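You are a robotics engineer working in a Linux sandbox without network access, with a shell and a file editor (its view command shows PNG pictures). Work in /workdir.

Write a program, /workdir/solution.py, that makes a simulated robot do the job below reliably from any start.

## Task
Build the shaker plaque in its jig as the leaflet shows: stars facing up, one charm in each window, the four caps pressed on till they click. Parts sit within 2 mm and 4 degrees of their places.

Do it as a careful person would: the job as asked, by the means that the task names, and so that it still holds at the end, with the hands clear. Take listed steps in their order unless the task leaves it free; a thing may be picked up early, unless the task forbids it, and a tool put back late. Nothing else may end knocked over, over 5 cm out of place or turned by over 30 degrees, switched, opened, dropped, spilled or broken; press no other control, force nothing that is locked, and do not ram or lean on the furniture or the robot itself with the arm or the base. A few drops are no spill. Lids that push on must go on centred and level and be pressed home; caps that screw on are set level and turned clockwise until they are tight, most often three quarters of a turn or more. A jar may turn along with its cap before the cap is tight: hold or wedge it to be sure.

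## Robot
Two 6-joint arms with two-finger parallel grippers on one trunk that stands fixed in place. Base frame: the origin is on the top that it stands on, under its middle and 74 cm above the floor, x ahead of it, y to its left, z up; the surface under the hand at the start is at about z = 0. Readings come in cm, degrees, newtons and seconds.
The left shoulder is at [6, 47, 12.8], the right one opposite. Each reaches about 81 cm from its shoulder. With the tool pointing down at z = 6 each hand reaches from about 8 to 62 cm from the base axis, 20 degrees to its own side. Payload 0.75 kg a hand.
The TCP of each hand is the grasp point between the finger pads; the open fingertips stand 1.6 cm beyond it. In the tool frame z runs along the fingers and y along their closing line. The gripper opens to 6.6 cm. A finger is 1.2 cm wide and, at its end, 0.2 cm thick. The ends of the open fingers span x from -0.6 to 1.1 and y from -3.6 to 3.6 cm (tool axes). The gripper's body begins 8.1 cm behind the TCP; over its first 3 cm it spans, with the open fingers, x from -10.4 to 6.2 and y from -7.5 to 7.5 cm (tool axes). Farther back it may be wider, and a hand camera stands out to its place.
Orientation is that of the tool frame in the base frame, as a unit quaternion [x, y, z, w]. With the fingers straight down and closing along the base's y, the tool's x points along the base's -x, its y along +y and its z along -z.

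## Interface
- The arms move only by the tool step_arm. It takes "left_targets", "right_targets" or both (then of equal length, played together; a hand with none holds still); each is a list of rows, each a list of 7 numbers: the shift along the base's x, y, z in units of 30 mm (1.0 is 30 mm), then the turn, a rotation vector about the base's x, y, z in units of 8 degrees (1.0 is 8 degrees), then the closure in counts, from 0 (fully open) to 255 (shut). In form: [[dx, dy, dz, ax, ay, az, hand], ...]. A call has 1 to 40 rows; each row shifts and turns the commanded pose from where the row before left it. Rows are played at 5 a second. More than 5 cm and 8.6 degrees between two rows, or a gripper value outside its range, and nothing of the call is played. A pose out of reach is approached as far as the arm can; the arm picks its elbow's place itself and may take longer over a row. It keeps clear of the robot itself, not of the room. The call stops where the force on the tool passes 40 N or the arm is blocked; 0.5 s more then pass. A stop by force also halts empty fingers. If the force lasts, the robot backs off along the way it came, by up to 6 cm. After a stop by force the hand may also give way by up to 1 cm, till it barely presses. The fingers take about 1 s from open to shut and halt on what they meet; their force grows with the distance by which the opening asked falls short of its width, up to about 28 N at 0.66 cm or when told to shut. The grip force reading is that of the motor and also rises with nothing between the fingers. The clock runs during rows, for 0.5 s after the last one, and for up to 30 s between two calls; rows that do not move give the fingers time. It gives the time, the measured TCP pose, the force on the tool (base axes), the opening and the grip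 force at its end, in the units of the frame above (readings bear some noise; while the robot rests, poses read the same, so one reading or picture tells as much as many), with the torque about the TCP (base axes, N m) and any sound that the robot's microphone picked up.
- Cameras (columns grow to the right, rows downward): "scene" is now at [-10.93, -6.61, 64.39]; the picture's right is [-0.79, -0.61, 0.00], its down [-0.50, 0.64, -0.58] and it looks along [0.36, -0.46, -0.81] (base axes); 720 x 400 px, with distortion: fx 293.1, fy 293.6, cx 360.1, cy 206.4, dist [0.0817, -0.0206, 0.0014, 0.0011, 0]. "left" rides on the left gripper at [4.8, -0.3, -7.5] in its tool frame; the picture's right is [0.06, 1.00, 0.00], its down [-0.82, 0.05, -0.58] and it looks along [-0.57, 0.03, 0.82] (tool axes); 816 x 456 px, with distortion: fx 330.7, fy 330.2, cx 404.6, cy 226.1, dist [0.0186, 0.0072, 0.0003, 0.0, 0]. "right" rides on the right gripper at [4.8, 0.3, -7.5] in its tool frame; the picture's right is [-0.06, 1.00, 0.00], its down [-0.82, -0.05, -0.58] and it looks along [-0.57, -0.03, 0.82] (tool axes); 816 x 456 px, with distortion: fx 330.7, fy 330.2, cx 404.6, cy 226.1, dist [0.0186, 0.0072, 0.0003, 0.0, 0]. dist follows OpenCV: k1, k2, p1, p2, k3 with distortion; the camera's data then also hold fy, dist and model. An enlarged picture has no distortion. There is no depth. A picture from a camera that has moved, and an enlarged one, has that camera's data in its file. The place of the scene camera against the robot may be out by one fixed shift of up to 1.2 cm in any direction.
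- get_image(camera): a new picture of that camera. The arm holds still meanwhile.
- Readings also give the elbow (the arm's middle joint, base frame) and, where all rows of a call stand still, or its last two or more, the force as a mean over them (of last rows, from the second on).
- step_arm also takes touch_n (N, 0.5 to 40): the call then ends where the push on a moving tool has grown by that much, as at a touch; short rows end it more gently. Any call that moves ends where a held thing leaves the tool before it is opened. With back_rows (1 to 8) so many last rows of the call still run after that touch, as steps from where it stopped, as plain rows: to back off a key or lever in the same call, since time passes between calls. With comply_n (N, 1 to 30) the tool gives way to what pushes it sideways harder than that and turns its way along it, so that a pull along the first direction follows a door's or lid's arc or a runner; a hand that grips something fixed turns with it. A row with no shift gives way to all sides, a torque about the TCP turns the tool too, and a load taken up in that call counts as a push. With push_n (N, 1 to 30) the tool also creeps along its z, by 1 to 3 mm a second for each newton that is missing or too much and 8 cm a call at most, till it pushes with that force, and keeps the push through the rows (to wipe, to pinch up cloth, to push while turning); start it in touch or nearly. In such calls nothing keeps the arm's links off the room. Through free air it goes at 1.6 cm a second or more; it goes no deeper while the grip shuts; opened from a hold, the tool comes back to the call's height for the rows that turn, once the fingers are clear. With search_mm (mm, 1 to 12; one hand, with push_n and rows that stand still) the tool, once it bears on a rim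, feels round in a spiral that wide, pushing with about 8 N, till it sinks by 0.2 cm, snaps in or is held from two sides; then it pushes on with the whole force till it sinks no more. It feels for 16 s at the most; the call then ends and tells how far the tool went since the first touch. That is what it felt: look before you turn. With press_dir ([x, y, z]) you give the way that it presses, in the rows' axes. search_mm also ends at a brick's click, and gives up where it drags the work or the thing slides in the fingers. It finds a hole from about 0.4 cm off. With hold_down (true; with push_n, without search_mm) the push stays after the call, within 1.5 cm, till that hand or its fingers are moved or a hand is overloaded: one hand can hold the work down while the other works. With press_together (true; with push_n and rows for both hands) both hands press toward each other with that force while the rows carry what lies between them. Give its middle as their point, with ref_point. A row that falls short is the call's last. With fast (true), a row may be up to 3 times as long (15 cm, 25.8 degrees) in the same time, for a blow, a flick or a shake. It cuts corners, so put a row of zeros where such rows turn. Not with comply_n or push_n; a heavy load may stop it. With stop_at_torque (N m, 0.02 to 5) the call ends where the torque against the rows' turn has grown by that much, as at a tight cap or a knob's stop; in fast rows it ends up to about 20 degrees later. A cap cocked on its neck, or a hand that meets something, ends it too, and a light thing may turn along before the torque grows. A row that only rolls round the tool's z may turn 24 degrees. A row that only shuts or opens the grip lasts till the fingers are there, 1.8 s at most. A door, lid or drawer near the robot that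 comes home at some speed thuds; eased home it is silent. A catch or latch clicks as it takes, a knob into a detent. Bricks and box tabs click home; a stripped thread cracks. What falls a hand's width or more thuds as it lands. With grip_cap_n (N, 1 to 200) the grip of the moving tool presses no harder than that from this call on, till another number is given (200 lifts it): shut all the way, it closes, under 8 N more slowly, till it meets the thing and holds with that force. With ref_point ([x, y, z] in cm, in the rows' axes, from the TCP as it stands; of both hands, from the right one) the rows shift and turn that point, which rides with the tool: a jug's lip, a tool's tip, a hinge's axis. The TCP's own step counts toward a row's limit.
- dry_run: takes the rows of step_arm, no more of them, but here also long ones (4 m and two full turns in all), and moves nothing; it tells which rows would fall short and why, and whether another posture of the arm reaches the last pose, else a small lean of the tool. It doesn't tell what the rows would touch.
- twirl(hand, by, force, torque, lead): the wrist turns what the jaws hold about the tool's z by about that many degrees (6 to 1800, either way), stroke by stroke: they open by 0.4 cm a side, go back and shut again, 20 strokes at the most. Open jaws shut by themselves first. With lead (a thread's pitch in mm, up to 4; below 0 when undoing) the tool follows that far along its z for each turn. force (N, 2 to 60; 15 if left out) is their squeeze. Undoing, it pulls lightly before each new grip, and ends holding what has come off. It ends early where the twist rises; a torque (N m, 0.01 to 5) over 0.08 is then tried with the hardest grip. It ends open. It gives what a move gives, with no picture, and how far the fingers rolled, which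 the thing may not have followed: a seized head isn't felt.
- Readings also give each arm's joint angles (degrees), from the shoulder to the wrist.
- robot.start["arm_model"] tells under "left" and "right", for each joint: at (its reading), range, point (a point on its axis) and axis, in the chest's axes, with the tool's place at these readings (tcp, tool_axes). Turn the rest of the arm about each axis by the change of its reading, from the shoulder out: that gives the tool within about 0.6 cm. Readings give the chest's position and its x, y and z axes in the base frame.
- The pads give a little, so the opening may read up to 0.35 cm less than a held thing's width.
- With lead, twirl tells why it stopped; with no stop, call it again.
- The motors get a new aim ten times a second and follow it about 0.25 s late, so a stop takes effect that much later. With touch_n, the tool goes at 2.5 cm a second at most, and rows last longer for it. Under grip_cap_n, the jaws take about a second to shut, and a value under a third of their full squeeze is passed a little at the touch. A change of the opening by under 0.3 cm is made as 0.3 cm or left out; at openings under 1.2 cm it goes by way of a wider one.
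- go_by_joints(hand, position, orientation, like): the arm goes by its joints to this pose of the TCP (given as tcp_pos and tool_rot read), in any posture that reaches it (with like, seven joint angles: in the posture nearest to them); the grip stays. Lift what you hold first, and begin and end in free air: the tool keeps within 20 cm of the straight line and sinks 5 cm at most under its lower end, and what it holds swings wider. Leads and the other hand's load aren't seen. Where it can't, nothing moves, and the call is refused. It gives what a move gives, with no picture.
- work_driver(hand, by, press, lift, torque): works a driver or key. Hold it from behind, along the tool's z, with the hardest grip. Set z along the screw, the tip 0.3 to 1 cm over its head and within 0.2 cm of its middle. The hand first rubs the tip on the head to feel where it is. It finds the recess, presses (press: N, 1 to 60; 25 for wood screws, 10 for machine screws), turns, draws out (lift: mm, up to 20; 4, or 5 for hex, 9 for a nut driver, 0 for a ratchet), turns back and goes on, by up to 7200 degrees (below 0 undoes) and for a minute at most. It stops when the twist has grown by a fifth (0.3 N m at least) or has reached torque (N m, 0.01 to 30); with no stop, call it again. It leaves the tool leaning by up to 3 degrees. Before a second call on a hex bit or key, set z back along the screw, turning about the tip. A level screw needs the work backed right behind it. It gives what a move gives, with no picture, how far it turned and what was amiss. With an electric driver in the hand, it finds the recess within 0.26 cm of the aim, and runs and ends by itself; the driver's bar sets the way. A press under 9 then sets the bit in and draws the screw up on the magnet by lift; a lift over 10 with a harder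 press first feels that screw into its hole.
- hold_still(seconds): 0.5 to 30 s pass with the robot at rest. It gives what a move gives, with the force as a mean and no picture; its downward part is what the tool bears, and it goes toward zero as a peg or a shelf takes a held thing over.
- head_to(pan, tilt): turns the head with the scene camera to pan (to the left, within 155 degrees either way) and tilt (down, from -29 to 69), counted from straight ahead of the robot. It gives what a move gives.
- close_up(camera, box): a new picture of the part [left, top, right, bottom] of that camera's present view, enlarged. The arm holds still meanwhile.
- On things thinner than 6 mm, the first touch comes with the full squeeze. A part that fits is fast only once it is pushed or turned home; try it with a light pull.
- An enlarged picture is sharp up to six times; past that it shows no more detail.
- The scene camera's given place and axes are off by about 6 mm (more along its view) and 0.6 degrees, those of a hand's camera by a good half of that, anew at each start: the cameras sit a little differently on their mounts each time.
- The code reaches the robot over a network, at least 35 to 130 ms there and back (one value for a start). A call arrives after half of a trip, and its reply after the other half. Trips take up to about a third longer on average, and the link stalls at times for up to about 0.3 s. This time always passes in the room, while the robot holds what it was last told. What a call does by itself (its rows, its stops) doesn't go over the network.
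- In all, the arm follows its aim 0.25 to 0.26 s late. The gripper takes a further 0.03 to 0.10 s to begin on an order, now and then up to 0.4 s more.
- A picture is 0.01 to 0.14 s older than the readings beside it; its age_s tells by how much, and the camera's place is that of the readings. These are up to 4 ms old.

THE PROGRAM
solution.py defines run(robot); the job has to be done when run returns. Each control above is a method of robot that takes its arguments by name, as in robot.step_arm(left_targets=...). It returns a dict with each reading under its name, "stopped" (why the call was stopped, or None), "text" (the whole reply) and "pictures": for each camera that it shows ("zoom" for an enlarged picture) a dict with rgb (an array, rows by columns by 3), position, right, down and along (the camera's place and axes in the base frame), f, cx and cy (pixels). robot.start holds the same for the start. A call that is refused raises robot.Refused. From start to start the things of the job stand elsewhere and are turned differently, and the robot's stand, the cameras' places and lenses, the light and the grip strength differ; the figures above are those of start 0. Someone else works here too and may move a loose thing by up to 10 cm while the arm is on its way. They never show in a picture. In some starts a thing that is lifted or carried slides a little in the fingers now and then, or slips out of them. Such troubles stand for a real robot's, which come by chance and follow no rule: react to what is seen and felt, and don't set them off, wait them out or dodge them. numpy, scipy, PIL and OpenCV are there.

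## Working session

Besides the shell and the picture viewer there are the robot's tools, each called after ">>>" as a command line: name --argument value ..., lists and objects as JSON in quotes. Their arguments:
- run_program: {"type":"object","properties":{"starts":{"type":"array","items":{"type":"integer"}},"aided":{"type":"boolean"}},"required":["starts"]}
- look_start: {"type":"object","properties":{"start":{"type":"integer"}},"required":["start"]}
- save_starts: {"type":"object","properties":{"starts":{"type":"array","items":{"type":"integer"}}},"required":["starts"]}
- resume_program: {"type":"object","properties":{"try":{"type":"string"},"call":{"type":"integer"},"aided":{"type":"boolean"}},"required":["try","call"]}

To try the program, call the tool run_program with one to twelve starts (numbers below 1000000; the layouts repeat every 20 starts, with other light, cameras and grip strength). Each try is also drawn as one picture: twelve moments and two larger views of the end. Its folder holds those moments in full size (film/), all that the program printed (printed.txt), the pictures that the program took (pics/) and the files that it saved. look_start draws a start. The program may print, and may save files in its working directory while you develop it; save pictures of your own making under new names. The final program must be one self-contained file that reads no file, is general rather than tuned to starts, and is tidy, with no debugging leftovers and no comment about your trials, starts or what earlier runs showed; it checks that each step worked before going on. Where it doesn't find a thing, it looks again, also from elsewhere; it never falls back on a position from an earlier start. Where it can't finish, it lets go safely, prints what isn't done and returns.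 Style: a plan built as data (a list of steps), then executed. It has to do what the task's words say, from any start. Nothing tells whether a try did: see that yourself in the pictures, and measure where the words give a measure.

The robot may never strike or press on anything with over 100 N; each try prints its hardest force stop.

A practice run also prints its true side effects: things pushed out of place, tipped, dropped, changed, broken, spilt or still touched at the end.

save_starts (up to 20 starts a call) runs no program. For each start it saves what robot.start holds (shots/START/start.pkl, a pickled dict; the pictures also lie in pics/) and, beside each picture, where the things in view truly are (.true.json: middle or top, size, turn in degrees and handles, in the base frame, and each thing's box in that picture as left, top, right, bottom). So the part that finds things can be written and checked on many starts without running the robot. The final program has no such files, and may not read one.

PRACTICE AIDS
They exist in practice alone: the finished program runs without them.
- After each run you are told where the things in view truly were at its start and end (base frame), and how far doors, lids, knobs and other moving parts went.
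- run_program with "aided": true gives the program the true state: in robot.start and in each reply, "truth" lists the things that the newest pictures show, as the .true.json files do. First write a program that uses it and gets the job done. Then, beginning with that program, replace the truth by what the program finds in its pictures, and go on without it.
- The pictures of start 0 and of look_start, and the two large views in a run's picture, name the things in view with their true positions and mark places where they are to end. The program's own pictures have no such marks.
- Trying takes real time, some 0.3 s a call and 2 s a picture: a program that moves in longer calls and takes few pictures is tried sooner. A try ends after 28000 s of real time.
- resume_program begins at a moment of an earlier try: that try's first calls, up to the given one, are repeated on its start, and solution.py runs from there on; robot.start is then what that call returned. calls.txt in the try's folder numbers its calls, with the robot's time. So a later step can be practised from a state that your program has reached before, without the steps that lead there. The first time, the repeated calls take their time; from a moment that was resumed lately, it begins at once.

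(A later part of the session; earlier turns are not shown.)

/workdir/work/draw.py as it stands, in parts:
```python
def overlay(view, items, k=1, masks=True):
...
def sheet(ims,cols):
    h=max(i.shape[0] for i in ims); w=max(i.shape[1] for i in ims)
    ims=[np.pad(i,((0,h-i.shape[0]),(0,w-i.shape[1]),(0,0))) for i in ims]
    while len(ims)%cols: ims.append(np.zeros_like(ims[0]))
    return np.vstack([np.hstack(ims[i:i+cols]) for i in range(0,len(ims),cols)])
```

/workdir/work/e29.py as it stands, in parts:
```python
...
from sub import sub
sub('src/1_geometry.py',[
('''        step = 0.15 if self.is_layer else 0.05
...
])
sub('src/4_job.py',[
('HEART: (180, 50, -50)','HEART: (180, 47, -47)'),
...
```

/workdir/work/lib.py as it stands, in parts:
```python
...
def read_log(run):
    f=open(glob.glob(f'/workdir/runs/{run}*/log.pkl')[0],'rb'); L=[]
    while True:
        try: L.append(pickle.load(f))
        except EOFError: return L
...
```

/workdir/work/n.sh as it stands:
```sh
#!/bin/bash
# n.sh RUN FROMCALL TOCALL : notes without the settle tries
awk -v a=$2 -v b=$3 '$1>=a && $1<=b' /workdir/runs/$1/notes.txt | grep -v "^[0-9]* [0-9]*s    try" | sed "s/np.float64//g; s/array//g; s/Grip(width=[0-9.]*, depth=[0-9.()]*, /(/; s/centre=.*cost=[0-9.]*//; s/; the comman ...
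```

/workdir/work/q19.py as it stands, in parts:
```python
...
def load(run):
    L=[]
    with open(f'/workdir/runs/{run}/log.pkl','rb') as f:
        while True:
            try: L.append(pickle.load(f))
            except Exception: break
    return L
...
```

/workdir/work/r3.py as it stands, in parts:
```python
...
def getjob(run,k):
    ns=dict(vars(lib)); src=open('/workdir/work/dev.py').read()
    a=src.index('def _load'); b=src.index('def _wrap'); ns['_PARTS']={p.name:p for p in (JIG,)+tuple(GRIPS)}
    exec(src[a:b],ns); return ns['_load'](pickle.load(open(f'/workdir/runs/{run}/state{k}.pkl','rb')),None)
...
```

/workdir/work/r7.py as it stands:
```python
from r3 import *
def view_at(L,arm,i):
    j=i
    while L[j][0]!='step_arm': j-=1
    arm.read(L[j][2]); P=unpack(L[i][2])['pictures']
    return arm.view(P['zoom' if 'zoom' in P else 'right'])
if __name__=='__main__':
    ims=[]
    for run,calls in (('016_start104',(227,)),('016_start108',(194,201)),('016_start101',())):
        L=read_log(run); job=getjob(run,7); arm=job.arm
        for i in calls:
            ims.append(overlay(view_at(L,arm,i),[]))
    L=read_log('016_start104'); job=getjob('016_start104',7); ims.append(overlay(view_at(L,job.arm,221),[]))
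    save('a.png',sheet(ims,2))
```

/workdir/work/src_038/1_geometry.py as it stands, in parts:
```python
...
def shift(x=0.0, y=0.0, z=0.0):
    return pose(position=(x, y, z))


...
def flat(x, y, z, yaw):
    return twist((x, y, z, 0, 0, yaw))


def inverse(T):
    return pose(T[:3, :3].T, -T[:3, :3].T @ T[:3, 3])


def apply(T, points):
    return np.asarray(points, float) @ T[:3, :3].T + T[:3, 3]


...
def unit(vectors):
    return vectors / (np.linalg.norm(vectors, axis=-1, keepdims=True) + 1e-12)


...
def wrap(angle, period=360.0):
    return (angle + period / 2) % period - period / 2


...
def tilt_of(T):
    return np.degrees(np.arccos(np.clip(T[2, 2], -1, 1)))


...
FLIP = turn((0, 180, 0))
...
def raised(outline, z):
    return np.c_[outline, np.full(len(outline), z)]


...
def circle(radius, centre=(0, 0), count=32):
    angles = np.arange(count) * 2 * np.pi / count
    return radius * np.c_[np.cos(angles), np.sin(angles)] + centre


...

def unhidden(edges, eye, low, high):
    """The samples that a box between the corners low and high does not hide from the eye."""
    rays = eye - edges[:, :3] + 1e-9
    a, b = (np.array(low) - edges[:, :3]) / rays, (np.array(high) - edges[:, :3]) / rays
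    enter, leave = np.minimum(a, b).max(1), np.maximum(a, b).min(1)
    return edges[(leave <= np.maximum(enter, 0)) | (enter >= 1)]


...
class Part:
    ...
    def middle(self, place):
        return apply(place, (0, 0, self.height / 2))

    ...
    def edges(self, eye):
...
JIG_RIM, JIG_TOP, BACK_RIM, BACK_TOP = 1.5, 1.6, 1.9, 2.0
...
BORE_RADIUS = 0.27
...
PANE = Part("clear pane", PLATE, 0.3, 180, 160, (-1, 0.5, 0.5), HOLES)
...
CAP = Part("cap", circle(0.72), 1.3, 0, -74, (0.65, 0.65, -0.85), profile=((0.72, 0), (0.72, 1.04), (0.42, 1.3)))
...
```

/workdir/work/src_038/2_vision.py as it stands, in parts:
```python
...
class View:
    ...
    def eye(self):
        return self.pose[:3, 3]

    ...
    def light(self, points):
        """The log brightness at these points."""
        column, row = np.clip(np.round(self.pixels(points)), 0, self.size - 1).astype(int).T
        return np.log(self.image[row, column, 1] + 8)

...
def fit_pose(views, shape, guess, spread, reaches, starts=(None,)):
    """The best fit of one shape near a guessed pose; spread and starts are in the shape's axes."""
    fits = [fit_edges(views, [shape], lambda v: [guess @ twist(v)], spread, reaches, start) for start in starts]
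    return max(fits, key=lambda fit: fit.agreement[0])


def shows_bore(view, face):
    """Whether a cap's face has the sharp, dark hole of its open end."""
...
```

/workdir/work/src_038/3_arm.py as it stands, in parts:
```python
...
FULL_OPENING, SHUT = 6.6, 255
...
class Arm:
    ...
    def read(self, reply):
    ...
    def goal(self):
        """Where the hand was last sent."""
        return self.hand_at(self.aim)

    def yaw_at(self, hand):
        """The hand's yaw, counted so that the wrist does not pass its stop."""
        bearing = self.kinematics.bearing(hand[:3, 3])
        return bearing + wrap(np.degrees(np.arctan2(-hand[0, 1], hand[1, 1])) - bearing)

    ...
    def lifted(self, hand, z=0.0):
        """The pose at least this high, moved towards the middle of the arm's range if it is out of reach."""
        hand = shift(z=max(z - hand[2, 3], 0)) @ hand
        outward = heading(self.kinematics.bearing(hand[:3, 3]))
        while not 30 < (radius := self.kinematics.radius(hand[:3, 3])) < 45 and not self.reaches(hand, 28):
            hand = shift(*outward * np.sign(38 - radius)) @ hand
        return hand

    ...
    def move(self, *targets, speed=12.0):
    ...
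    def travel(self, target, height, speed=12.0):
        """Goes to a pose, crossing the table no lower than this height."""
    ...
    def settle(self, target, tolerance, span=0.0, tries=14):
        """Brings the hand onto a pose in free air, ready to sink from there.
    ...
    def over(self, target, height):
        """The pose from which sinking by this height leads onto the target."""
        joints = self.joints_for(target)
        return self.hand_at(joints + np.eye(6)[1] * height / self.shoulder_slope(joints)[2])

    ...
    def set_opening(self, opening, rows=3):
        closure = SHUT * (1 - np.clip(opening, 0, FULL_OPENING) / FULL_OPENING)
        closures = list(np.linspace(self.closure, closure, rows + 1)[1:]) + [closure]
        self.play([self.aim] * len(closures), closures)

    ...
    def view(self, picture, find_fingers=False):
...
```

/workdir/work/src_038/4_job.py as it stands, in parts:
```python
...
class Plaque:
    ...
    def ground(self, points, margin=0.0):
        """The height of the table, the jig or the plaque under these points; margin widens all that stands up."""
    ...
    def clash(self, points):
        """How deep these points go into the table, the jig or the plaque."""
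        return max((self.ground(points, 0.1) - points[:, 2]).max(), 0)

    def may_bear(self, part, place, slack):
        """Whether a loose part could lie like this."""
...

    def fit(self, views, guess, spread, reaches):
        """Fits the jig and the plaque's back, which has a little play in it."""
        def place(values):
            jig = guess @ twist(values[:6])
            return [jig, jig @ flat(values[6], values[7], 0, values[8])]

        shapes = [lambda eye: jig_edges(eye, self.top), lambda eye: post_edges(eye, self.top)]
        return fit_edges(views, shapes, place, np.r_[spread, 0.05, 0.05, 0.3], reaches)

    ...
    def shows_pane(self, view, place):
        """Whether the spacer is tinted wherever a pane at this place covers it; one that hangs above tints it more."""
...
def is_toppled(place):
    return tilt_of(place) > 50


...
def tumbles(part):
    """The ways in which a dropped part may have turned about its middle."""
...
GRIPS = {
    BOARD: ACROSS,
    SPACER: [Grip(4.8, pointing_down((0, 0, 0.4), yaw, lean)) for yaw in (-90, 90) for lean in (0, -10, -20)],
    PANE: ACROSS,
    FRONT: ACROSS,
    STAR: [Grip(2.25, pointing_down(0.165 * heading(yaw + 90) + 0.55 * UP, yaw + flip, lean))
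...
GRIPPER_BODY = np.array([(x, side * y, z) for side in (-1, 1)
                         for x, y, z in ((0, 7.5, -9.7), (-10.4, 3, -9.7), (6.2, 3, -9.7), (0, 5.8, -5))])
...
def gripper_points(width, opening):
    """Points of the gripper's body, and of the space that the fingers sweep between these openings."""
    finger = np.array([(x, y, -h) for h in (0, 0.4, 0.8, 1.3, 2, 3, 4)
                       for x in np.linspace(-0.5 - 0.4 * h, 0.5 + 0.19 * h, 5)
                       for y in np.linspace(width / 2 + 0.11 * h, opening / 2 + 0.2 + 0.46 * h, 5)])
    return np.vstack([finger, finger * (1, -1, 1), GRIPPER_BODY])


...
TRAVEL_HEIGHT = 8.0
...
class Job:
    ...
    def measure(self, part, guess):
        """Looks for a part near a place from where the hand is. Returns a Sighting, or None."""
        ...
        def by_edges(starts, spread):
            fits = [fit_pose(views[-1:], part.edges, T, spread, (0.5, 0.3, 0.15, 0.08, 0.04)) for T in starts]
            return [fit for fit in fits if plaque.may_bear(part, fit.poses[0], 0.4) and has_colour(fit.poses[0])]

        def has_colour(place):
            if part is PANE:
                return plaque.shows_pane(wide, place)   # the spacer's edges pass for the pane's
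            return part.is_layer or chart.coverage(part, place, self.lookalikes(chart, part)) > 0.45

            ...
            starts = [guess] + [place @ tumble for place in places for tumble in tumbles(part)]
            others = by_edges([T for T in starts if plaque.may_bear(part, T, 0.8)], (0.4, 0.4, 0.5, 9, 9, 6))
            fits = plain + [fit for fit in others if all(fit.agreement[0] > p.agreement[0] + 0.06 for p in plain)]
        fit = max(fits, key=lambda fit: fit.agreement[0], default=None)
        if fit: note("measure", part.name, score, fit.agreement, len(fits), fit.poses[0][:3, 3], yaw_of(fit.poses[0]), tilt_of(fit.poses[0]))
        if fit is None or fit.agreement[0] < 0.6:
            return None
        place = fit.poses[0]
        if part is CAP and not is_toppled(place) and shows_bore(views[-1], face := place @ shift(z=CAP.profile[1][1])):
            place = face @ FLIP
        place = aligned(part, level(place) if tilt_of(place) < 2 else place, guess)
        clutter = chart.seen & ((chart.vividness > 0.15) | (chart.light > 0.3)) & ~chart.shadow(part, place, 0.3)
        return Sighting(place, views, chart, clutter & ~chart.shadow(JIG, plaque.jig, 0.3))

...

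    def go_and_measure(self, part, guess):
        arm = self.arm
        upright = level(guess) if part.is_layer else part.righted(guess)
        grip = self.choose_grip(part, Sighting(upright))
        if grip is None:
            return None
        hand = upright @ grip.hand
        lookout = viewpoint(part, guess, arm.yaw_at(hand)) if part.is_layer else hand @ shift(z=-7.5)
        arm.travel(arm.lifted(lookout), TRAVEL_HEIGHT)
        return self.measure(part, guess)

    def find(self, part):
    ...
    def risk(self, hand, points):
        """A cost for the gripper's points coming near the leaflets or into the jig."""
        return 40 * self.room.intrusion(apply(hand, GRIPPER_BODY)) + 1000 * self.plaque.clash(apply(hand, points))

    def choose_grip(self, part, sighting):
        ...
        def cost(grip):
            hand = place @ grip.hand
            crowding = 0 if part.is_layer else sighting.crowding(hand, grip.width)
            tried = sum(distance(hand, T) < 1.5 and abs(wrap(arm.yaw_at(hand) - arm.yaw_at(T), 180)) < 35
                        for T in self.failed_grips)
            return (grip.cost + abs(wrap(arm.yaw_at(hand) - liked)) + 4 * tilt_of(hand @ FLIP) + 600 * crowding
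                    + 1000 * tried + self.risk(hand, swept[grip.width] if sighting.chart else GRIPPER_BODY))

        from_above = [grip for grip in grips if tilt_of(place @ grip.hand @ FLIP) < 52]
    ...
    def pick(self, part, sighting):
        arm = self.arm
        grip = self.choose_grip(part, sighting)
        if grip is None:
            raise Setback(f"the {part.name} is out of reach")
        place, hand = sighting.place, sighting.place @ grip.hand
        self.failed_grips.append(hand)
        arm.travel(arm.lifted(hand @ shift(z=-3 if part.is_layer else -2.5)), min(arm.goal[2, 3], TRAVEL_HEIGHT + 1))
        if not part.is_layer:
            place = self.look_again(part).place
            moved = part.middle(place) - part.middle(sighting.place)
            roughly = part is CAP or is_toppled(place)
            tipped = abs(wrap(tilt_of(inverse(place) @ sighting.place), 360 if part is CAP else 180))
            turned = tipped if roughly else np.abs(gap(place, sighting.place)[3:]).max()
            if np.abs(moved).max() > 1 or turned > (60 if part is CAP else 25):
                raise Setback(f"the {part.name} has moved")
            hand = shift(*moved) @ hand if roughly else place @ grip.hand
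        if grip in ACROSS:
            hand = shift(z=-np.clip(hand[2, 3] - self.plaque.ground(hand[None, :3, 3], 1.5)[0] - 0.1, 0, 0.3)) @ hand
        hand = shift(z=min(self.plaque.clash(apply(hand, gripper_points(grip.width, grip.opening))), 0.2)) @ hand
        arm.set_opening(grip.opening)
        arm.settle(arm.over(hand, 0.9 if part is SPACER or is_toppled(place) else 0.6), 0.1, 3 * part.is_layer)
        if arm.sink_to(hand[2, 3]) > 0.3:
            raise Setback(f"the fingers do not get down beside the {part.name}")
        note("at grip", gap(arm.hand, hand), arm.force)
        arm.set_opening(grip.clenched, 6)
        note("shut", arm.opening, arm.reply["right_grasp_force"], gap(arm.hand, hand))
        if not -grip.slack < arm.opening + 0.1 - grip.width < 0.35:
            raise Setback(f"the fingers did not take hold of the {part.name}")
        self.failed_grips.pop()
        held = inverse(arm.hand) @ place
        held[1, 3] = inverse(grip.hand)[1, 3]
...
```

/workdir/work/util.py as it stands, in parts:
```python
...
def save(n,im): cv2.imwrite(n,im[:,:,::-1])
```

```bash
cd /workdir && python - <<'E'
import re
def sub(f,a,b,n=1):
    s=open(f).read(); assert s.count(a)==n,(f,a,s.count(a)); open(f,'w').write(s.replace(a,b))
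G,J='src/1_geometry.py','src/4_job.py'
sub(G,'''def unhidden(edges, eye, low, high):
    """The samples that a box between the corners low and high does not hide from the eye."""
    rays = eye - edges[:, :3] + 1e-9
    a, b = (np.array(low) - edges[:, :3]) / rays, (np.array(high) - edges[:, :3]) / rays
    enter, leave = np.minimum(a, b).max(1), np.maximum(a, b).min(1)
    return edges[(leave <= np.maximum(enter, 0)) | (enter >= 1)]
''','''def unhidden(edges, eye, low, high, into_box=np.eye(4)):
    """The samples that a box between the corners low and high does not hide from the eye."""
    points = apply(into_box, edges[:, :3])
    rays = apply(into_box, eye) - points + 1e-9
    a, b = (np.array(low) - points) / rays, (np.array(high) - points) / rays
    enter, leave = np.minimum(a, b).max(1), np.maximum(a, b).min(1)
    return edges[(leave <= np.maximum(enter, 0)) | (enter >= 1)]
''')
sub(J,'''    def fit(self, views, guess, spread, reaches):
''','''    def shape_of(self, part, place):
        """A part's edges near a place, without those that the jig hides if the part lies beside it."""
        if part.is_layer or self.ground(part.middle(place)[None])[0] > 0:
            return part.edges
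        return lambda eye: unhidden(part.edges(eye), eye, (-10, -4, 0), (10, 4, JIG_RIM), inverse(self.jig) @ place)

    def fit(self, views, guess, spread, reaches):
''')
E
grep -n "def shows_bore" -A9 src/2_vision.py; cd work; cat > q26.py <<'E'
from r7 import *
import lib,time
M=pickle.load(open('meas.pkl','rb'))
def setup(m):
    job=getjob(m['run'],m['st']); arm=job.arm; arm.slips=0
    wide=view_at(m['L'],arm,1); z=view_at(m['L'],arm,2)
    arm.look=lambda: wide; arm.zoom=lambda w,p: z
    return job,wide,z
def bore(view,face):
    def step(centre):
        inner, outer = (apply(face, raised(circle(BORE_RADIUS + d, centre), 0)) for d in (-0.025, 0.025))
        return np.median(view.light(outer) - view.light(inner))
    return max(map(step, [(0, 0), *circle(0.03, count=8)]))
if __name__=='__main__':
    rows=[]
    for k,m in enumerate(M):
        if m['part']!='cap' or m['tilt']<30 or m['score']<0.4: continue
        job,wide,z=setup(m); t=m['truth']
        guess=flat(*(t['centre'][:2]+m['off']),t['centre'][2]-0.65,0)
        s=job.measure(CAP,guess)
        if s is None: continue
        e=unit(apply(inverse(s.place),z.eye))
        if e[2]<-0.2: rows.append((round(float(e[2]),2),round(float(bore(z,s.place)),2),round(tilt_of(s.place)),t['tilt'],k))
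    for r in sorted(rows): print(r,end=' ')
E
time python q26.py
```

```text
180:def shows_bore(view, face):
181-    """Whether a cap's face has the sharp, dark hole of its open end."""
182-    def step(centre):
183-        inner, outer = (apply(face, raised(circle(BORE_RADIUS + d, centre), 0)) for d in (-0.025, 0.025))
184-        return np.median(view.light(outer) - view.light(inner))
185-
186-    return max(map(step, [(0, 0), *circle(0.03, count=8)])) > 0.33
187-
188-
189-# ---------------------------------------------------------------- finding parts by colour
(-1.0, 1.15, 171, 169, 141) (-1.0, 1.2, 171, 169, 139) (-0.99, -0.02, 174, 118, 97) (-0.99, 0.5, 180, 180, 30) (-0.98, 0.36, 180, 180, 4) (-0.98, 0.36, 180, 180, 186) (-0.97, -0.04, 180, 0, 199) (-0.96, 0.82, 180, 180, 33) (-0.96, 1.67, 180, 180, 35) (-0.95, 1.7, 180, 180, 31) (-0.94, 1.23, 169, 169, 140) (-0.93, 0.03, 180, 0, 210) (-0.89, 1.86, 170, 169, 138) (-0.88, 0.0, 90, 89, 80) (-0.88, 0.0, 90, 89, 84) (-0.88, 0.01, 90, 89, 82) (-0.88, 1.97, 89, 90, 188) (-0.87, -0.02, 139, 90, 6) (-0.87, 1.14, 142, 142, 39) (-0.84, 1.27, 142, 142, 45) (-0.84, 1.32, 142, 142, 48) (-0.83, 1.0, 142, 142, 43) (-0.82, 1.14, 142, 142, 46) (-0.82, 1.36, 142, 142, 41) (-0.81, 1.61, 142, 142, 42) (-0.81, 1.61, 142, 142, 49) (-0.78, -0.07, 140, 0, 137) (-0.77, 1.82, 141, 142, 196) (-0.75, 2.14, 153, 153, 21) (-0.74, 2.11, 153, 153, 19) (-0.74, 2.17, 153, 153, 15) (-0.73, 2.15, 153, 153, 11) (-0.69, -0.0, 136, 118, 98) (-0.69, 2.31, 153, 153, 14) (-0.67, 2.27, 153, 153, 18) (-0.65, 0.0, 133, 118, 96) (-0.65, 2.3, 153, 153, 13) (-0.65, 2.36, 153, 153, 17) (-0.65, 2.41, 153, 153, 20) (-0.57, 2.29, 142, 142, 195) (-0.52, 0.01, 139, 41, 142) (-0.47, 1.69, 142, 142, 40) (-0.45, 1.7, 142, 142, 44) (-0.45, 1.76, 142, 142, 47) (-0.35, 1.46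, 90, 90, 203) (-0.32, 1.6, 90, 90, 76) (-0.31, 1.42, 90, 90, 25) (-0.31, 1.69, 90, 90, 23) (-0.28, 1.08, 90, 90, 201) (-0.28, 1.44, 90, 90, 53) (-0.27, 1.34, 88, 88, 87) (-0.27, 1.57, 88, 88, 29) (-0.27, 1.7, 90, 90, 10) (-0.26, 1.03, 89, 89, 130) (-0.26, 1.44, 90, 90, 26) 
real	3m31.363s
user	3m31.292s
sys	0m0.176s
```

```bash
cd /workdir && grep "=====" runs/039_start215/notes.txt | cut -c1-70; grep -c try runs/039_start215/notes.txt; work/n.sh 039_start215 60 330 150 | grep -E "entered|at window|placed|laid|down" | cut -c1-130
```

```text
0 0s ===== 0 clear_view t 0
1 2s ===== 1 survey t 2.20
7 3s ===== 2 calibrate t 3.40
21 33s ===== 3 lay starry board t 32.60
57 95s ===== 4 lay spacer frame t 95.30
97 157s ===== 5 put_in star charm t 157.20
137 222s ===== 6 put_in heart charm t 221.50
181 300s ===== 7 put_in disc charm t 299.90
214 349s ===== 8 check_charms t 348.80
223 355s ===== 9 lay clear pane t 354.90
257 408s ===== 10 lay teal front frame t 408.20
291 460s ===== 11 cap_post 0 t 459.80
379 619s ===== 12 cap_post 1 t 619.20
456 748s ===== 13 cap_post 2 t 747.50
507 832s ===== 14 cap_post 3 t 832.50
130
88 147s entered -0.13 [-0.03 -0.13 -0.48 -0.54 0.56 0.16] [-0.7 -1. 0.8]
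92 150s down [ 0.08 0.11 0.17 0.03 -0.19 -0. ] [0.3 0.4 1.2]
97 157s laid [ 0.06 0.07 -0.07 0.03 0.08 0.04]
125 200s at window [ 0.06 0.06 0.69 0.4 0.16 -0.11] [-0.3 -0.4 0.3]
132 216s at window [-0.05 -0.04 0.66 0.09 0.22 -0.02] [-0.9 -1.9 1.1]
137 222s placed [-0.06 -0.07 0.03 -0.05 0.08 -0.56] (([ 28. , -19.1, 2.8]), {'tilt': 0})
167 271s at window [-0.08 0.08 0.48 -0.31 0.4 -0.1 ] [-0.9 -0.4 0.8]
176 294s at window [ 0.05 0.06 0.49 0.06 0.08 -0.1 ] [-0.4 -0.5 0.1]
181 300s placed [ 0.04 0.1 0.01 -0.12 0.07 -0.25] (([ 28.1, -23. , 2.8]), {'tilt': 0})
209 342s at window [-0.07 0.03 0.76 0.24 0.25 -0.19] [-0.2 -0.8 1.9]
214 349s placed [-0.05 0.06 -0.04 -0.06 0.06 0. ] (([ 28. , -27.1, 2.8]), {'tilt': 0})
249 399s entered -0.01 [-0.18 -0.13 -0.36 -0.73 0.36 0.02] [-0.8 -0.4 0.6]
252 400s down [ 0.02 0.05 0.36 -0.44 0.17 0.14] [0.1 0.3 0.9]
257 408s laid [ 0.02 0.08 -0.23 -0.23 -0.01 -0.03]
283 450s entered 0.04 [-0.02 0.03 -0.31 -0.38 0.41 -0.12] [ 0. -0.3 1.4]
286 452s down [-0.01 0.06 0.47 -0.11 -0.02 -0.19] [-0.5 -0.6 0.7]
291 460s laid [ 0.04 0.01 -0.04 -0.23 0.01 -0.01]
317 499s entered 0.40 [-0.04 -0.11 0.05 0.13 -0.23 0.03] [-1.2 -3.1 9.3] (([ 26.3, -16.4, 5.4]), {'tilt': 0})
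```

```bash
cd /workdir && work/n.sh 039_start215 291 570 170 | grep -E "entered|post |seated|=====|in hand|cap [0-9]" | cut -c1-150; grep "errors" runs/039_start215/notes.txt; awk '$1>=300 && $1<=317' runs/039_start215/notes.txt | grep try | cut -c1-150
```

```text
291 460s ===== 11 cap_post 0 t 459.80
295 464s measure cap 0.93 [0.98] 1 [ 44.03 -28.09 -0. ] -0.22 0.10
299 466s measure cap 0.86 [0.98] 2 [ 44.01 -28.14 -0.02] 0.15 0.10
309 486s in hand cap [0.98] [-0. 0.02 -0.02 0.16 -0.03 -0. ] 1.32
311 486s seated [0.96] [-0.06 -0.06 -0.05 0. 0. 0.02]
311 486s post [0.98] [ 0.07 -0.04 -0. 0. 0. -0. ]
316 496s in hand cap [1.] [ 0. 0. -0.01 0.08 -0.04 0. ] 1.32
317 499s entered 0.40 [-0.04 -0.11 0.05 0.13 -0.23 0.03] [-1.2 -3.1 9.3] (([ 26.3, -16.4, 5.4]), {'tilt': 0})
322 504s in hand cap [0.95] [-0. 0. 0.01 -0.05 0.03 0. ] 1.32
324 504s seated [0.86] [-0.02 -0.08 -0.02 0. 0. 0.11]
324 504s post [0.84] [ 0.07 -0.05 -0. 0. 0. -0. ]
340 552s in hand cap [1.] [-0.01 -0. 0. 0.06 -0.06 -0. ] 1.32
341 554s entered 0.38 [-0.12 -0.16 0.03 0.35 0.02 -0.33] [ 0.1 -1.6 5.7] (([ 26.2, -16.5, 5.4]), {'tilt': 0})
346 560s in hand cap [0.94] [ 0.01 -0. 0. -0.1 0.01 0. ] 1.32
348 560s seated [0.86] [-0.02 -0.06 -0.07 0.01 -0.01 0.09]
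348 560s post [0.84] [ 0.04 -0.06 -0. 0. 0. -0. ]
357 584s in hand cap [0.98] [ 0. 0. -0. 0.08 -0.04 0. ] 1.32
359 588s entered 0.05 [-0.08 -0.03 -0.3 -0.31 -0.04 0.04] [-0.8 -0.6 0.8] (([ 26.2, -16.4, 5. ]), {'tilt': 0})
361 588s in hand cap [1.] [-0. -0. 0.01 0.03 -0.07 0. ] 1.32
368 597s measure cap 0.71 [0.98] 3 [ 25.62 -17.32 4.23] 2.98 0.28
379 619s cap 1 (([ 26.3, -16.4, 4.7]), {'tilt': 0})
379 619s ===== 12 cap_post 1 t 619.20
383 622s measure cap 0.91 [0.99] 1 [ 38.91 -10.2 0.01] 0.06 0.08
387 625s measure cap 0.88 [1.] 2 [ 38.89 -10.21 0.02] 0.55 0.10
398 647s in hand cap [0.96] [-0.01 -0. -0. 0.17 -0.09 -0. ] 1.34
400 647s seated [0.89] [ 0.01 -0.13 -0.09 -0.01 -0.03 0.33]
400 647s post [0.96] [ 0.09 -0.03 -0. 0. 0. -0. ]
405 657s in hand cap [0.97] [-0. 0. 0. 0.11 -0.01 0. ] 1.34
406 660s entered 0.33 [-0.01 -0.01 -0.02 0.42 -0.17 0.09] [-0.6 1.3 5.3] (([ 29.4, -16.4, 5.3]), {'tilt': 0})
411 665s in hand cap [0.95] [-0. 0.01 0. 0.04 0.07 -0. ] 1.34
413 665s seated [0.92] [-0.01 -0.14 -0.07 -0.01 -0.03 0.26]
413 665s post [0.92] [ 0.08 -0.03 -0. 0. 0. 0. ]
421 686s in hand cap [0.94] [-0. -0.01 -0.01 -0. -0.1 -0. ] 1.34
422 689s entered 0.41 [-0.12 -0.14 0.06 0.2 -0.2 0.09] [-0.6 -1.8 9.8] (([ 29.3, -16.5, 5.4]), {'tilt': 0})
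427 694s in hand cap [0.96] [ 0.01 0. 0.01 -0.03 -0.06 0. ] 1.34
429 694s seated [0.89] [-0.02 -0.14 -0.09 -0.01 -0.03 0.26]
429 694s post [0.98] [ 0.02 0.04 0. -0. 0. -0. ]
437 715s in hand cap [0.91] [-0.01 -0. 0.01 0.03 0.06 0. ] 1.34
439 719s entered -0.07 [-0.11 -0.07 -0.43 -0.45 0.36 -0.06] [1.2 0.9 2.4] (([ 29.4, -16.4, 4.8]), {'tilt': 1})
441 719s in hand cap [0.98] [ 0. -0. 0. 0.01 -0.08 0. ] 1.34
446 726s measure cap 0.72 [0.87] 2 [ 28.85 -17.14 4.23] 3.57 0.24
456 748s cap 1 (([ 29.4, -16.4, 4.7]), {'tilt': 0})
456 748s ===== 13 cap_post 2 t 747.50
460 751s measure cap 0.89 [1.] 1 [ 16.45 -20.12 0.04] -0.11 0.12
464 753s measure cap 0.86 [1.] 2 [ 16.45 -20.15 0.04] 0.36 0.13
476 776s in hand cap [0.99] [-0. 0.03 -0.01 0.38 0.01 0. ] 1.34
478 776s seated [0.88] [ 0.07 -0.12 -0.06 0.03 -0. -0.04]
478 776s post [0.94] [ 0.01 0.01 0. 0. -0. 0. ]
487 800s in hand cap [0.99] [-0. 0. -0. 0.04 -0.02 0. ] 1.34
489 804s entered 0.03 [-0.07 -0.06 -0.32 -0.34 0.48 -0.1 ] [1.2 0.2 1.1] (([ 26.2, -30.2, 5. ]), {'tilt': 1})
491 804s in hand cap [1.] [ 0. -0. 0.01 0.04 -0.06 -0. ] 1.34
497 812s measure cap 0.72 [0.98] 3 [ 26.41 -31.15 4.22] 3.32 0.29
507 832s cap 1 (([ 26.3, -30.2, 4.7]), {'tilt': 0})
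507 832s ===== 14 cap_post 3 t 832.50
511 837s measure cap 0.89 [0.97] 1 [25.51 -3.36 0.08] 0.12 0.09
515 839s measure cap 0.84 [0.98] 2 [25.5 -3.37 0.06] 0.74 0.11
528 867s in hand cap [0.98] [-0.05 -0.09 0.02 0.09 -0.23 -0. ] 1.34
530 867s seated [0.8] [ 0.05 -0.14 -0.07 0.02 0. 0.12]
530 867s post [0.96] [ 0.07 -0.04 -0. 0. 0. -0. ]
542 902s in hand cap [0.97] [-0. -0. 0.01 0.09 -0. 0. ] 1.34
544 905s entered 0.14 [-0.04 -0.03 -0.21 0.03 0.36 0.11] [2.7 1.2 1.8] (([ 29.4, -30.2, 5.1]), {'tilt': 1})
546 905s in hand cap [1.] [ 0. -0. -0.01 0.06 -0.03 -0. ] 1.34
552 913s measure cap 0.73 [0.91] 3 [ 29.61 -30.96 4.22] -0.08 0.09
564 938s cap 1 (([ 29.5, -30.2, 4.7]), {'tilt': 0})
21 33s errors [ 0.77 -2.01 -0.09 -0.09 -0.24  0.44  3.15  0.11  0.12 -1.38 -1.52  0.57  0.   -0.25  0.74 -0.31 -0.1   0.  ]
301 471s    try [-0.13  0.06 -0.12  0.04  0.3  -0.14] 0.12
302 475s    try [ 0.07  0.03  0.09  0.   -0.27  0.25] 0.05
312 490s    try [-0.04  0.01  0.02 -0.18  0.05  0.14] 0.04
313 493s    try [ 0.03 -0.02  0.12  0.49  0.09 -0.18] 0.04
314 496s    try [-0.01 -0.05 -0.12  0.06 -0.07  0.03] 0.02
```

```bash
cd /workdir && python - <<'E'
def sub(f,a,b,n=1):
    s=open(f).read(); assert s.count(a)==n,(f,a,s.count(a)); open(f,'w').write(s.replace(a,b))
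V,J='src/2_vision.py','src/4_job.py'
sub(V,'''def shows_bore(view, face):
    """Whether a cap's face has the sharp, dark hole of its open end."""''','''def bore_contrast(view, face):
    """How sharply the dark hole of a cap's open end stands out in a face."""''')
sub(V,'''    return max(map(step, [(0, 0), *circle(0.03, count=8)])) > 0.33
''','''    return max(map(step, [(0, 0), *circle(0.03, count=8)]))


def lacks_bore(view, cap):
    """Whether a cap at this place would turn its open end to the camera, though the view shows no hole."""
    return unit(apply(inverse(cap), view.eye))[2] < -0.4 and bore_contrast(view, cap) < 0.15
''')
sub(J,'''            fits = [fit_pose(views[-1:], part.edges, T, spread, (0.5, 0.3, 0.15, 0.08, 0.04)) for T in starts]
            return [fit for fit in fits if plaque.may_bear(part, fit.poses[0], 0.4) and has_colour(fit.poses[0])]

        def has_colour(place):
            if part is PANE:
                return plaque.shows_pane(wide, place)   # the spacer's edges pass for the pane's
''','''            fits = [fit_pose(views[-1:], plaque.shape_of(part, T), T, spread, (0.5, 0.3, 0.15, 0.08, 0.04))
                    for T in starts]
            return [fit for fit in fits if plaque.may_bear(part, fit.poses[0], 0.4) and looks_right(fit.poses[0])]

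        def looks_right(place):
            if part is PANE:
                return plaque.shows_pane(wide, place)   # the spacer's edges pass for the pane's
            if part is CAP and lacks_bore(views[-1], place):
                return False
''')
sub(J,'''        if part is CAP and not is_toppled(place) and shows_bore(views[-1], face := place @ shift(z=CAP.profile[1][1])):
            place = face @ FLIP
''','''        face = place @ shift(z=CAP.profile[1][1])
        if part is CAP and not is_toppled(place) and bore_contrast(views[-1], face) > 0.33:
            place = face @ FLIP
''')
sub(J,'''        arm.travel(arm.lifted(lookout), TRAVEL_HEIGHT)
        return self.measure(part, guess)
''','''        arm.travel(self.hovering(lookout), TRAVEL_HEIGHT)
        return self.measure(part, guess)
''')
sub(J,'''    def go_and_measure(self, part, guess):
''','''    def hovering(self, hand):
        """A pose within reach, raised as far as it takes to keep the open fingers clear of the jig and the plaque."""
        fingers = apply(shift(z=-0.8) @ hand, gripper_points(FULL_OPENING - 1.5, FULL_OPENING + 1.5))
        return self.arm.lifted(shift(z=self.plaque.clash(fingers)) @ hand)

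    def go_and_measure(self, part, guess):
''')
sub(J,'''            return (grip.cost + abs(wrap(arm.yaw_at(hand) - liked)) + 4 * tilt_of(hand @ FLIP) + 600 * crowding
                    + 1000 * tried + self.risk(hand, swept[grip.width] if sighting.chart else GRIPPER_BODY))
''','''            points = swept[grip.width] if sighting.chart else GRIPPER_BODY
            clashes = self.plaque.clash(apply(hand, points)) > 0.3
            return clashes, (grip.cost + abs(wrap(arm.yaw_at(hand) - liked)) + 4 * tilt_of(hand @ FLIP)
                             + 600 * crowding + 1000 * tried + self.risk(hand, points))
''')
sub(J,'''        arm.travel(arm.lifted(hand @ shift(z=-3 if part.is_layer else -2.5)), min(arm.goal[2, 3], TRAVEL_HEIGHT + 1))
''','''        approach = hand @ shift(z=-3 if part.is_layer else -2.5)
        arm.travel(self.hovering(approach), min(arm.goal[2, 3], TRAVEL_HEIGHT + 1))
''')
sub(J,'''        arm.set_opening(grip.opening)
        arm.settle(arm.over(hand, 0.9''','''        arm.set_opening(grip.opening)
        if arm.goal[2, 3] > approach[2, 3] + 0.5:
            arm.move(arm.lifted(approach), speed=6)
        arm.settle(arm.over(hand, 0.9''')
E
grep -n "cost(grip)" src/4_job.py | cut -c1-120; cd work; cat > q27.py <<'E'
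from q26 import *
import sys
from multiprocessing import Pool
P={p.name:p for p in GRIPS}
def one(k):
    m=M[k]; part=P[[n for n in P if m['part'] in n][0]]
    if m['score']<0.3: return None
    job,wide,z=setup(m); t=m['truth']
    guess=flat(*(t['centre'][:2]+m['off']),t['centre'][2]-part.height/2,m['yaw'])
    s=job.measure(part,guess)
    old=abs(wrap(m['tilt']-t['tilt'],360 if part is CAP else 180))<15
    new=s is not None and abs(wrap(tilt_of(s.place)-t['tilt'],360 if part is CAP else 180))<15
    err=s and np.linalg.norm(part.middle(s.place)[:2]-m['off']-t['centre'][:2])
    return k,m['run'],m['i'],m['part'],old,new,round(m['tilt']),s and round(tilt_of(s.place)),t['tilt'],err and round(err,2),round(m['dj'],1)
if __name__=='__main__':
    cv2.setNumThreads(1)
    R=[r for r in Pool(2).map(one,range(len(M)),4) if r]
    print(len(R),'old ok',sum(r[4] for r in R),'new ok',sum(r[5] for r in R))
    for r in R:
        if not r[5] or (r[9] or 0)>0.5: print(*r)
E
export OMP_NUM_THREADS=1 OPENBLAS_NUM_THREADS=1; time python q27.py
```

```text
525:        def cost(grip):
537:        if grip: note("grip", arm.yaw_at(place @ grip.hand), tilt_of(place @ grip.hand @ FLIP), grip.width, "cost", 
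189 old ok 144 new ok 177
5 019_start1001 421 cap True False 180 0 180 0.05 4.7
12 019_start1004 378 cap False False 88 136 153 0.34 0.0
38 019_start1012 300 cap True False 91 0 90 0.07 0.0
50 019_start1018 241 heart charm True True 0 0 0 0.82 6.4
51 019_start1018 245 heart charm True True 0 0 0 0.81 6.4
94 022_start1012 685 cap True False 180 0 180 0.09 4.6
95 022_start1012 775 cap False False 90 90 118 0.09 6.0
96 022_start1012 779 cap False False 133 None 118 None 5.7
97 022_start1012 786 cap False False 175 None 118 None 5.6
98 022_start1012 790 cap False False 174 0 118 0.11 5.7
99 022_start1018 298 cap True True 90 91 90 0.58 0.0
100 022_start1018 302 cap True True 89 90 90 0.58 2.8
101 022_start1018 309 cap True True 91 91 90 0.57 2.7
102 022_start1018 313 cap True True 91 91 90 0.63 2.8
103 022_start1018 395 cap True True 0 0 0 0.67 4.3
137 024_start1004 438 cap False False 155 95 0 1.27 0.0
142 024_start1009 326 cap False False 139 9 41 0.09 0.0
143 024_start1009 330 cap False False 139 143 41 0.09 0.0
148 024_start1018 469 cap True True 0 0 0 0.53 3.2
149 024_start1018 473 cap True True 0 0 0 0.53 3.2
206 030_start1057 138 heart charm True False 90 None 90 None 0.0
208 039_start215 189 disc charm True True 0 0 0 0.84 4.4
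real	2m18.805s
user	4m28.264s
sys	0m0.951s
```

```bash
cd /workdir/work && cat > q28.py <<'E'
from q26 import *
import sys
ims=[]
for k in map(int,sys.argv[1:]):
    m=M[k]; job,wide,z=setup(m); t=m['truth']
    guess=flat(*(t['centre'][:2]+m['off']),t['centre'][2]-0.65,m['yaw'])
    lib.VERBOSE[0]=True; s=job.measure(CAP,guess); lib.VERBOSE[0]=False
    print(k,t,bore(z,s.place@shift(z=1.04)))
    g=fit_pose([z],CAP.edges,guess@tumbles(CAP)[1],(0.4,0.4,0.5,9,9,6),(0.5,0.3,0.15,0.08,0.04))
    print('  flip',g.agreement,g.poses[0][:3,3],tilt_of(g.poses[0]),bore(z,g.poses[0]))
    ims+=[overlay(z,[(CAP.edges,s.place)]),overlay(z,[])]
save('/workdir/work/a.png',cv2.resize(sheet(ims,2),None,fx=0.75,fy=0.75))
E
python q28.py 5 38 94 4
```

```text
0 measure cap 0.95 [1.] 2 [ 38.48 -27.05   0.33] 0.16 0.05
5 {'name': 'brass press cap', 'centre': [36.6, -27.0, 0.7], 'size': [1.4, 1.4, 1.3], 'yaw': -150.0, 'tilt': 180, 'foot_top_z': [0.0, 1.3]} 0.29636788
  flip [1.] [ 38.47 -27.05   1.38] 177.32373763110218 0.30760217
0 measure cap 0.81 [0.73] 2 [ 32.87 -20.69   3.65] -0.47 0.02
38 {'name': 'brass press cap', 'centre': [33.3, -19.9, 4.3], 'size': [1.4, 1.4, 1.3], 'yaw': 43.0, 'tilt': 90, 'foot_top_z': [3.5, 5.1]} -0.070408225
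  flip [0.75] [ 32.88 -20.67   4.71] 177.7980248910048 -0.050521255
0 measure cap 0.92 [1.] 2 [ 30.72 -38.63   0.27] -0.25 0.16
94 {'name': 'brass press cap', 'centre': [31.0, -37.9, 0.7], 'size': [1.4, 1.4, 1.3], 'yaw': -51.0, 'tilt': 180, 'foot_top_z': [0.0, 1.3]} 0.25337625
  flip [1.] [ 30.71 -38.62   1.32] 179.51872489695674 0.21990943
0 measure cap 0.96 [0.99] 2 [ 38.44 -27.09   0.31] -0.11 0.10
4 {'name': 'brass press cap', 'centre': [36.6, -27.0, 0.7], 'size': [1.4, 1.4, 1.3], 'yaw': -150.0, 'tilt': 180, 'foot_top_z': [0.0, 1.3]} -0.002648592
  flip [0.92] [ 38.44 -27.08   1.34] 176.35427880886442 0.3711369
```

View /workdir/work/a.png

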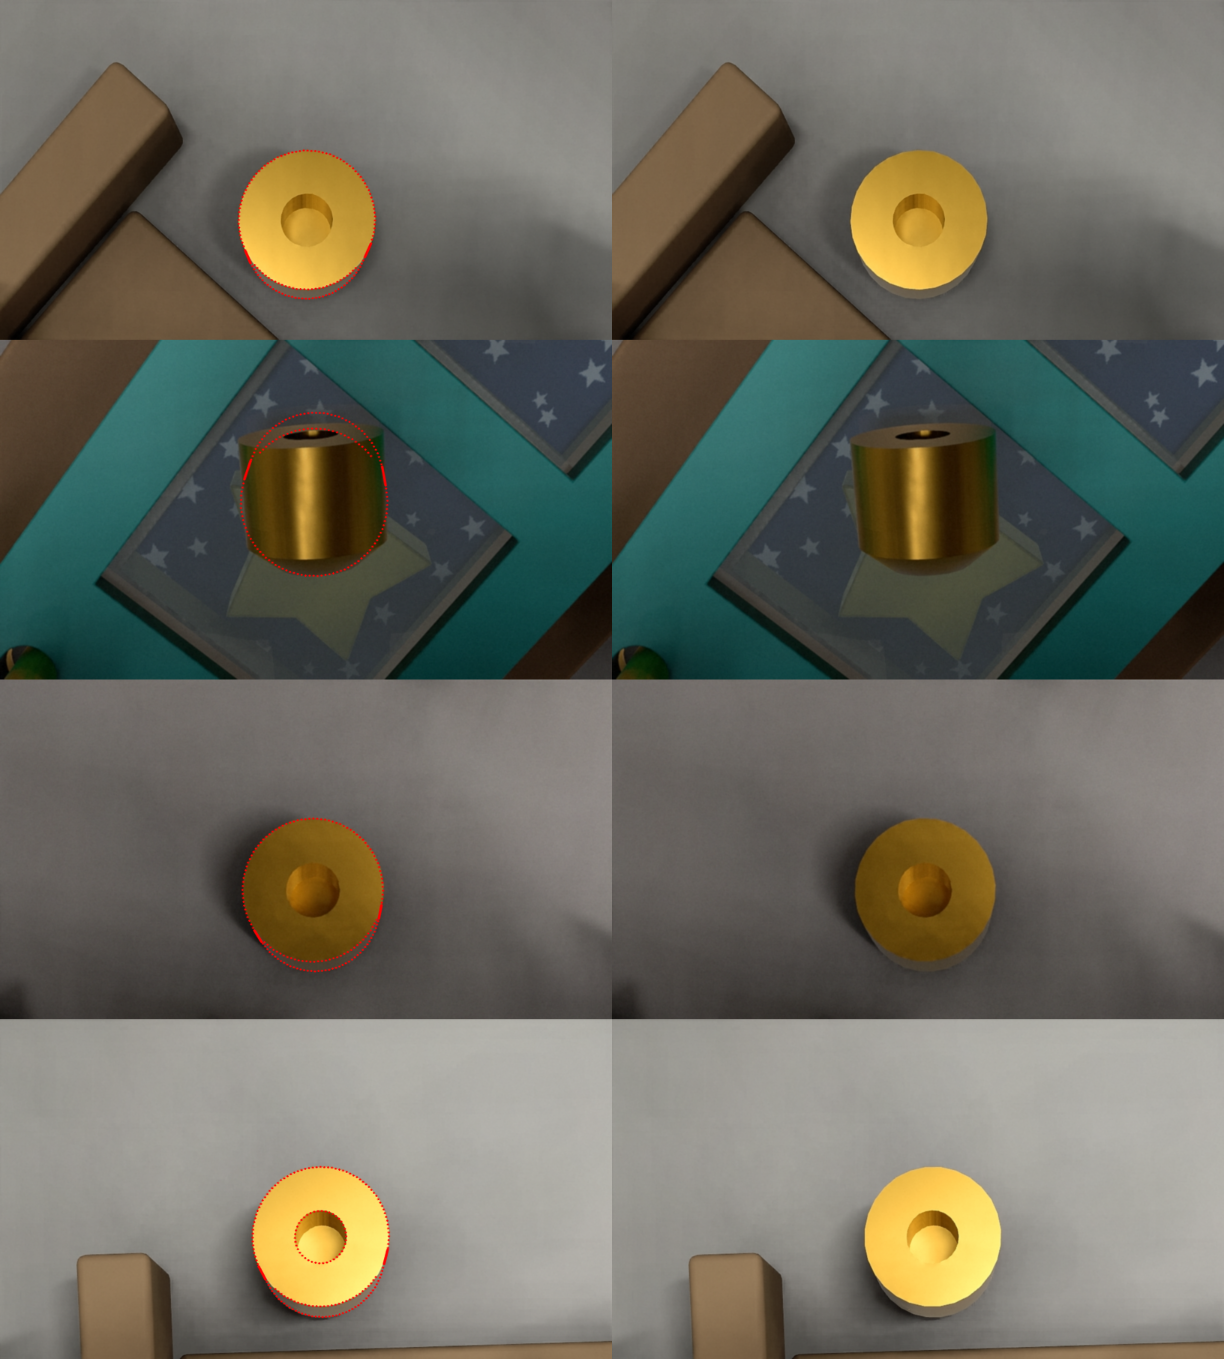

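```bash
cd /workdir/work && cat > q29.py <<'E'
from r7 import *
import os
from q26 import bore
def sharp(view,face,d=0.022):
    def step(centre):
        a,b,c,e=(view.light(apply(face, raised(circle(BORE_RADIUS + k*d, centre), 0))) for k in (-3,-1,1,3))
        return np.median(np.abs(c-b)-np.maximum(np.abs(b-a),np.abs(e-c)))
    return max(map(step, [(0, 0), *circle(0.03, count=8)]))
def sharp2(view,face,d=0.022):
    def step(centre):
        a,b,c,e=(view.light(apply(face, raised(circle(BORE_RADIUS + k*d, centre), 0))) for k in (-3,-1,1,3))
        return np.median((c-b)-((b-a)+(e-c))/2)
    return max(map(step, [(0, 0), *circle(0.03, count=8)]))
if __name__=='__main__':
  rows=[]
  for f in sorted(glob.glob('/workdir/runs/0[123]*/log.pkl')):
    run=f.split('/')[-2]
    if int(run[:3])<17 or not os.path.exists(f'/workdir/runs/{run}/notes.txt'): continue
    N=open(f'/workdir/runs/{run}/notes.txt').read().splitlines(); L=None; st=None
    for l in N:
        w=l.split()
        if '=====' in l: st=f'{w[3]}_{w[0]}'
        m=re.match(r'(\d+) \d+s measure (cap) ([\d.-]+) \[([\d. ]+)\] \d+ \[(.*?)\] (\S+) (\S+)',l)
        if not m or st is None or float(m[4])<0.75: continue
        p=np.array(m[5].split(),float); i=int(m[1]); tilt=float(m[7])
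        if 2<tilt<178: continue
        try: job=getjob(run,st); plaque=job.plaque
        except Exception as e: continue
        if L is None: L=read_log(run)
        if i>=len(L) or L[i][0]!='close_up': continue
        tr=L[i][2].get('truth') or []
        tr=tr['things'] if isinstance(tr,dict) else tr
        c=[t for t in tr if m[2] in t['name']]
        arm=job.arm; arm.slips=0
        try: z=view_at(L,arm,i)
        except Exception as e: continue
        off=plaque.jig[:2,3]-(27.87 if plaque.jig[0,3]<31 else 32.87,-23.25)
        t=min(c,key=lambda t:np.hypot(*(t['centre'][:2]+off-p[:2])))['tilt'] if c else -1
        face=shift(*p)@shift(z=1.04 if tilt<90 else 0)
        rows.append((t,round(tilt),bore(z,face),sharp(z,face),sharp2(z,face),run,i))
  up=[r for r in rows if r[0]<20]
  print(len(up))
  for k in (2,3,4): print(k,[(round(float(r[k]),2),r[0],r[5],r[6]) for r in sorted(up,key=lambda r:-r[k])[:5]])
  for r in rows:
    if r[0]>170: print(r[:2],np.round(r[2:5],2),r[5:])
E
time python q29.py
```

```text
570
2 [(0.18, 0, '024_start60', 368), (0.18, 0, '023_start47', 520), (0.17, 0, '024_start60', 336), (0.16, 0, '024_start60', 420), (0.15, 0, '027_start1032', 700)]
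3 [(0.02, 0, '023_start41', 302), (0.02, 0, '023_start41', 489), (0.02, 0, '039_start216', 498), (0.01, 0, '019_start1012', 397), (0.01, 0, '023_start53', 349)]
4 [(0.1, 0, '023_start49', 493), (0.08, 0, '024_start42', 441), (0.08, 0, '024_start42', 275), (0.07, 0, '023_start41', 302), (0.07, 0, '027_start1032', 554)]
(180, 0) [0.74 0.64 0.72] ('019_start1001', 402)
(180, 180) [0.37 0.29 0.43] ('019_start1001', 406)
(180, 0) [1.65 1.54 1.68] ('019_start1001', 417)
(180, 180) [0.31 0.17 0.33] ('019_start1001', 421)
(180, 180) [1.69 1.58 1.7 ] ('019_start1007', 645)
(180, 0) [1.79 1.65 1.76] ('019_start1007', 656)
(180, 0) [1.87 1.68 1.91] ('019_start1007', 667)
(180, 0) [1.23 1.1  1.19] ('022_start1012', 681)
(180, 180) [0.22 0.23 0.21] ('022_start1012', 685)
(180, 0) [1.3  1.09 1.47] ('029_start1045', 652)
(180, 180) [0.35 0.24 0.35] ('029_start1045', 656)
real	0m15.403s
user	0m12.806s
sys	0m1.981s
```

```bash
cd /workdir && python - <<'E'
import re
def sub(f,a,b,n=1):
    s=open(f).read(); assert s.count(a)==n,(f,a,s.count(a)); open(f,'w').write(s.replace(a,b))
V,J='src/2_vision.py','src/4_job.py'
s=open(V).read(); a=s.index('def bore_contrast'); b=s.index('# ---------------------------------------------------------------- finding parts by colour')
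s=s[:a]+'''def shows_bore(view, face):
    """Whether a cap's face has the sharp-edged hole of its open end, rather than smooth reflections."""
    def sharpness(centre):
        rings = [apply(face, raised(circle(BORE_RADIUS + d, centre), 0)) for d in (-0.066, -0.022, 0.022, 0.066)]
        inside, across, outside = np.abs(np.diff([view.light(ring) for ring in rings], axis=0))
        return np.median(across - np.maximum(inside, outside))

    return max(map(sharpness, [(0, 0), *circle(0.03, count=8)])) > 0.08


def lacks_bore(view, cap):
    """Whether a cap at this place would turn its open end to the camera, though the view shows no hole."""
    return unit(apply(inverse(cap), view.eye))[2] < -0.4 and not shows_bore(view, cap)


'''+s[b:]
open(V,'w').write(s)
sub(J,'bore_contrast(views[-1], face) > 0.33','shows_bore(views[-1], face)')
E
cd work; export OMP_NUM_THREADS=1 OPENBLAS_NUM_THREADS=1; time python q27.py | awk '$6=="False" || NR==1'; cat > q30.py <<'E'
from q26 import *
import sys
m=M[int(sys.argv[1])]; job,wide,z=setup(m); t=m['truth']; plaque=job.plaque
guess=flat(*(t['centre'][:2]+m['off']),t['centre'][2]-0.65,m['yaw'])
print(guess[:3,3],m['p'],m['agree'])
for tb in tumbles(CAP):
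    T=guess@tb; f=fit_pose([z],CAP.edges,T,(0.4,0.4,0.5,9,9,6),(0.5,0.3,0.15,0.08,0.04)); P=f.poses[0]
    if f.agreement[0]>0.7: print(f.agreement,P[:3,3],round(tilt_of(P)),plaque.may_bear(CAP,T,0.8),plaque.may_bear(CAP,P,0.4),lacks_bore(z,P),unit(apply(inverse(P),z.eye))[2])
E
python q30.py 38
```

```text
189 old ok 144 new ok 179
12 019_start1004 378 cap False False 88 136 153 0.34 0.0
38 019_start1012 300 cap True False 91 0 90 0.07 0.0
95 022_start1012 775 cap False False 90 90 118 0.09 6.0
96 022_start1012 779 cap False False 133 None 118 None 5.7
97 022_start1012 786 cap False False 175 None 118 None 5.6
98 022_start1012 790 cap False False 174 0 118 0.11 5.7
137 024_start1004 438 cap False False 155 95 0 1.27 0.0
142 024_start1009 326 cap False False 139 9 41 0.09 0.0
143 024_start1009 330 cap False False 139 143 41 0.09 0.0
[ 32.93 -20.65   3.65] [ 33.27 -21.12   4.29] 0.99
[0.73] [ 32.86 -20.62   3.57] 2 True True False 0.9861560823067974
[0.75] [ 32.88 -20.67   4.71] 178 True True True -0.9710005790182583
[0.84] [ 32.57 -20.35   4.38] 91 True True False 0.2092303973931627
[1.] [ 33.28 -21.12   4.3 ] 90 True True False -0.1565569227619892
[0.78] [ 33.35 -20.18   4.27] 93 True True False 0.0337983571608278
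[0.7] [ 32.75 -21.13   4.94] 139 True True True -0.795281417803357
[0.7] [ 33.2  -21.07   4.74] 132 True True True -0.7816097396958147
real	2m14.418s
user	4m19.591s
sys	0m0.550s
```

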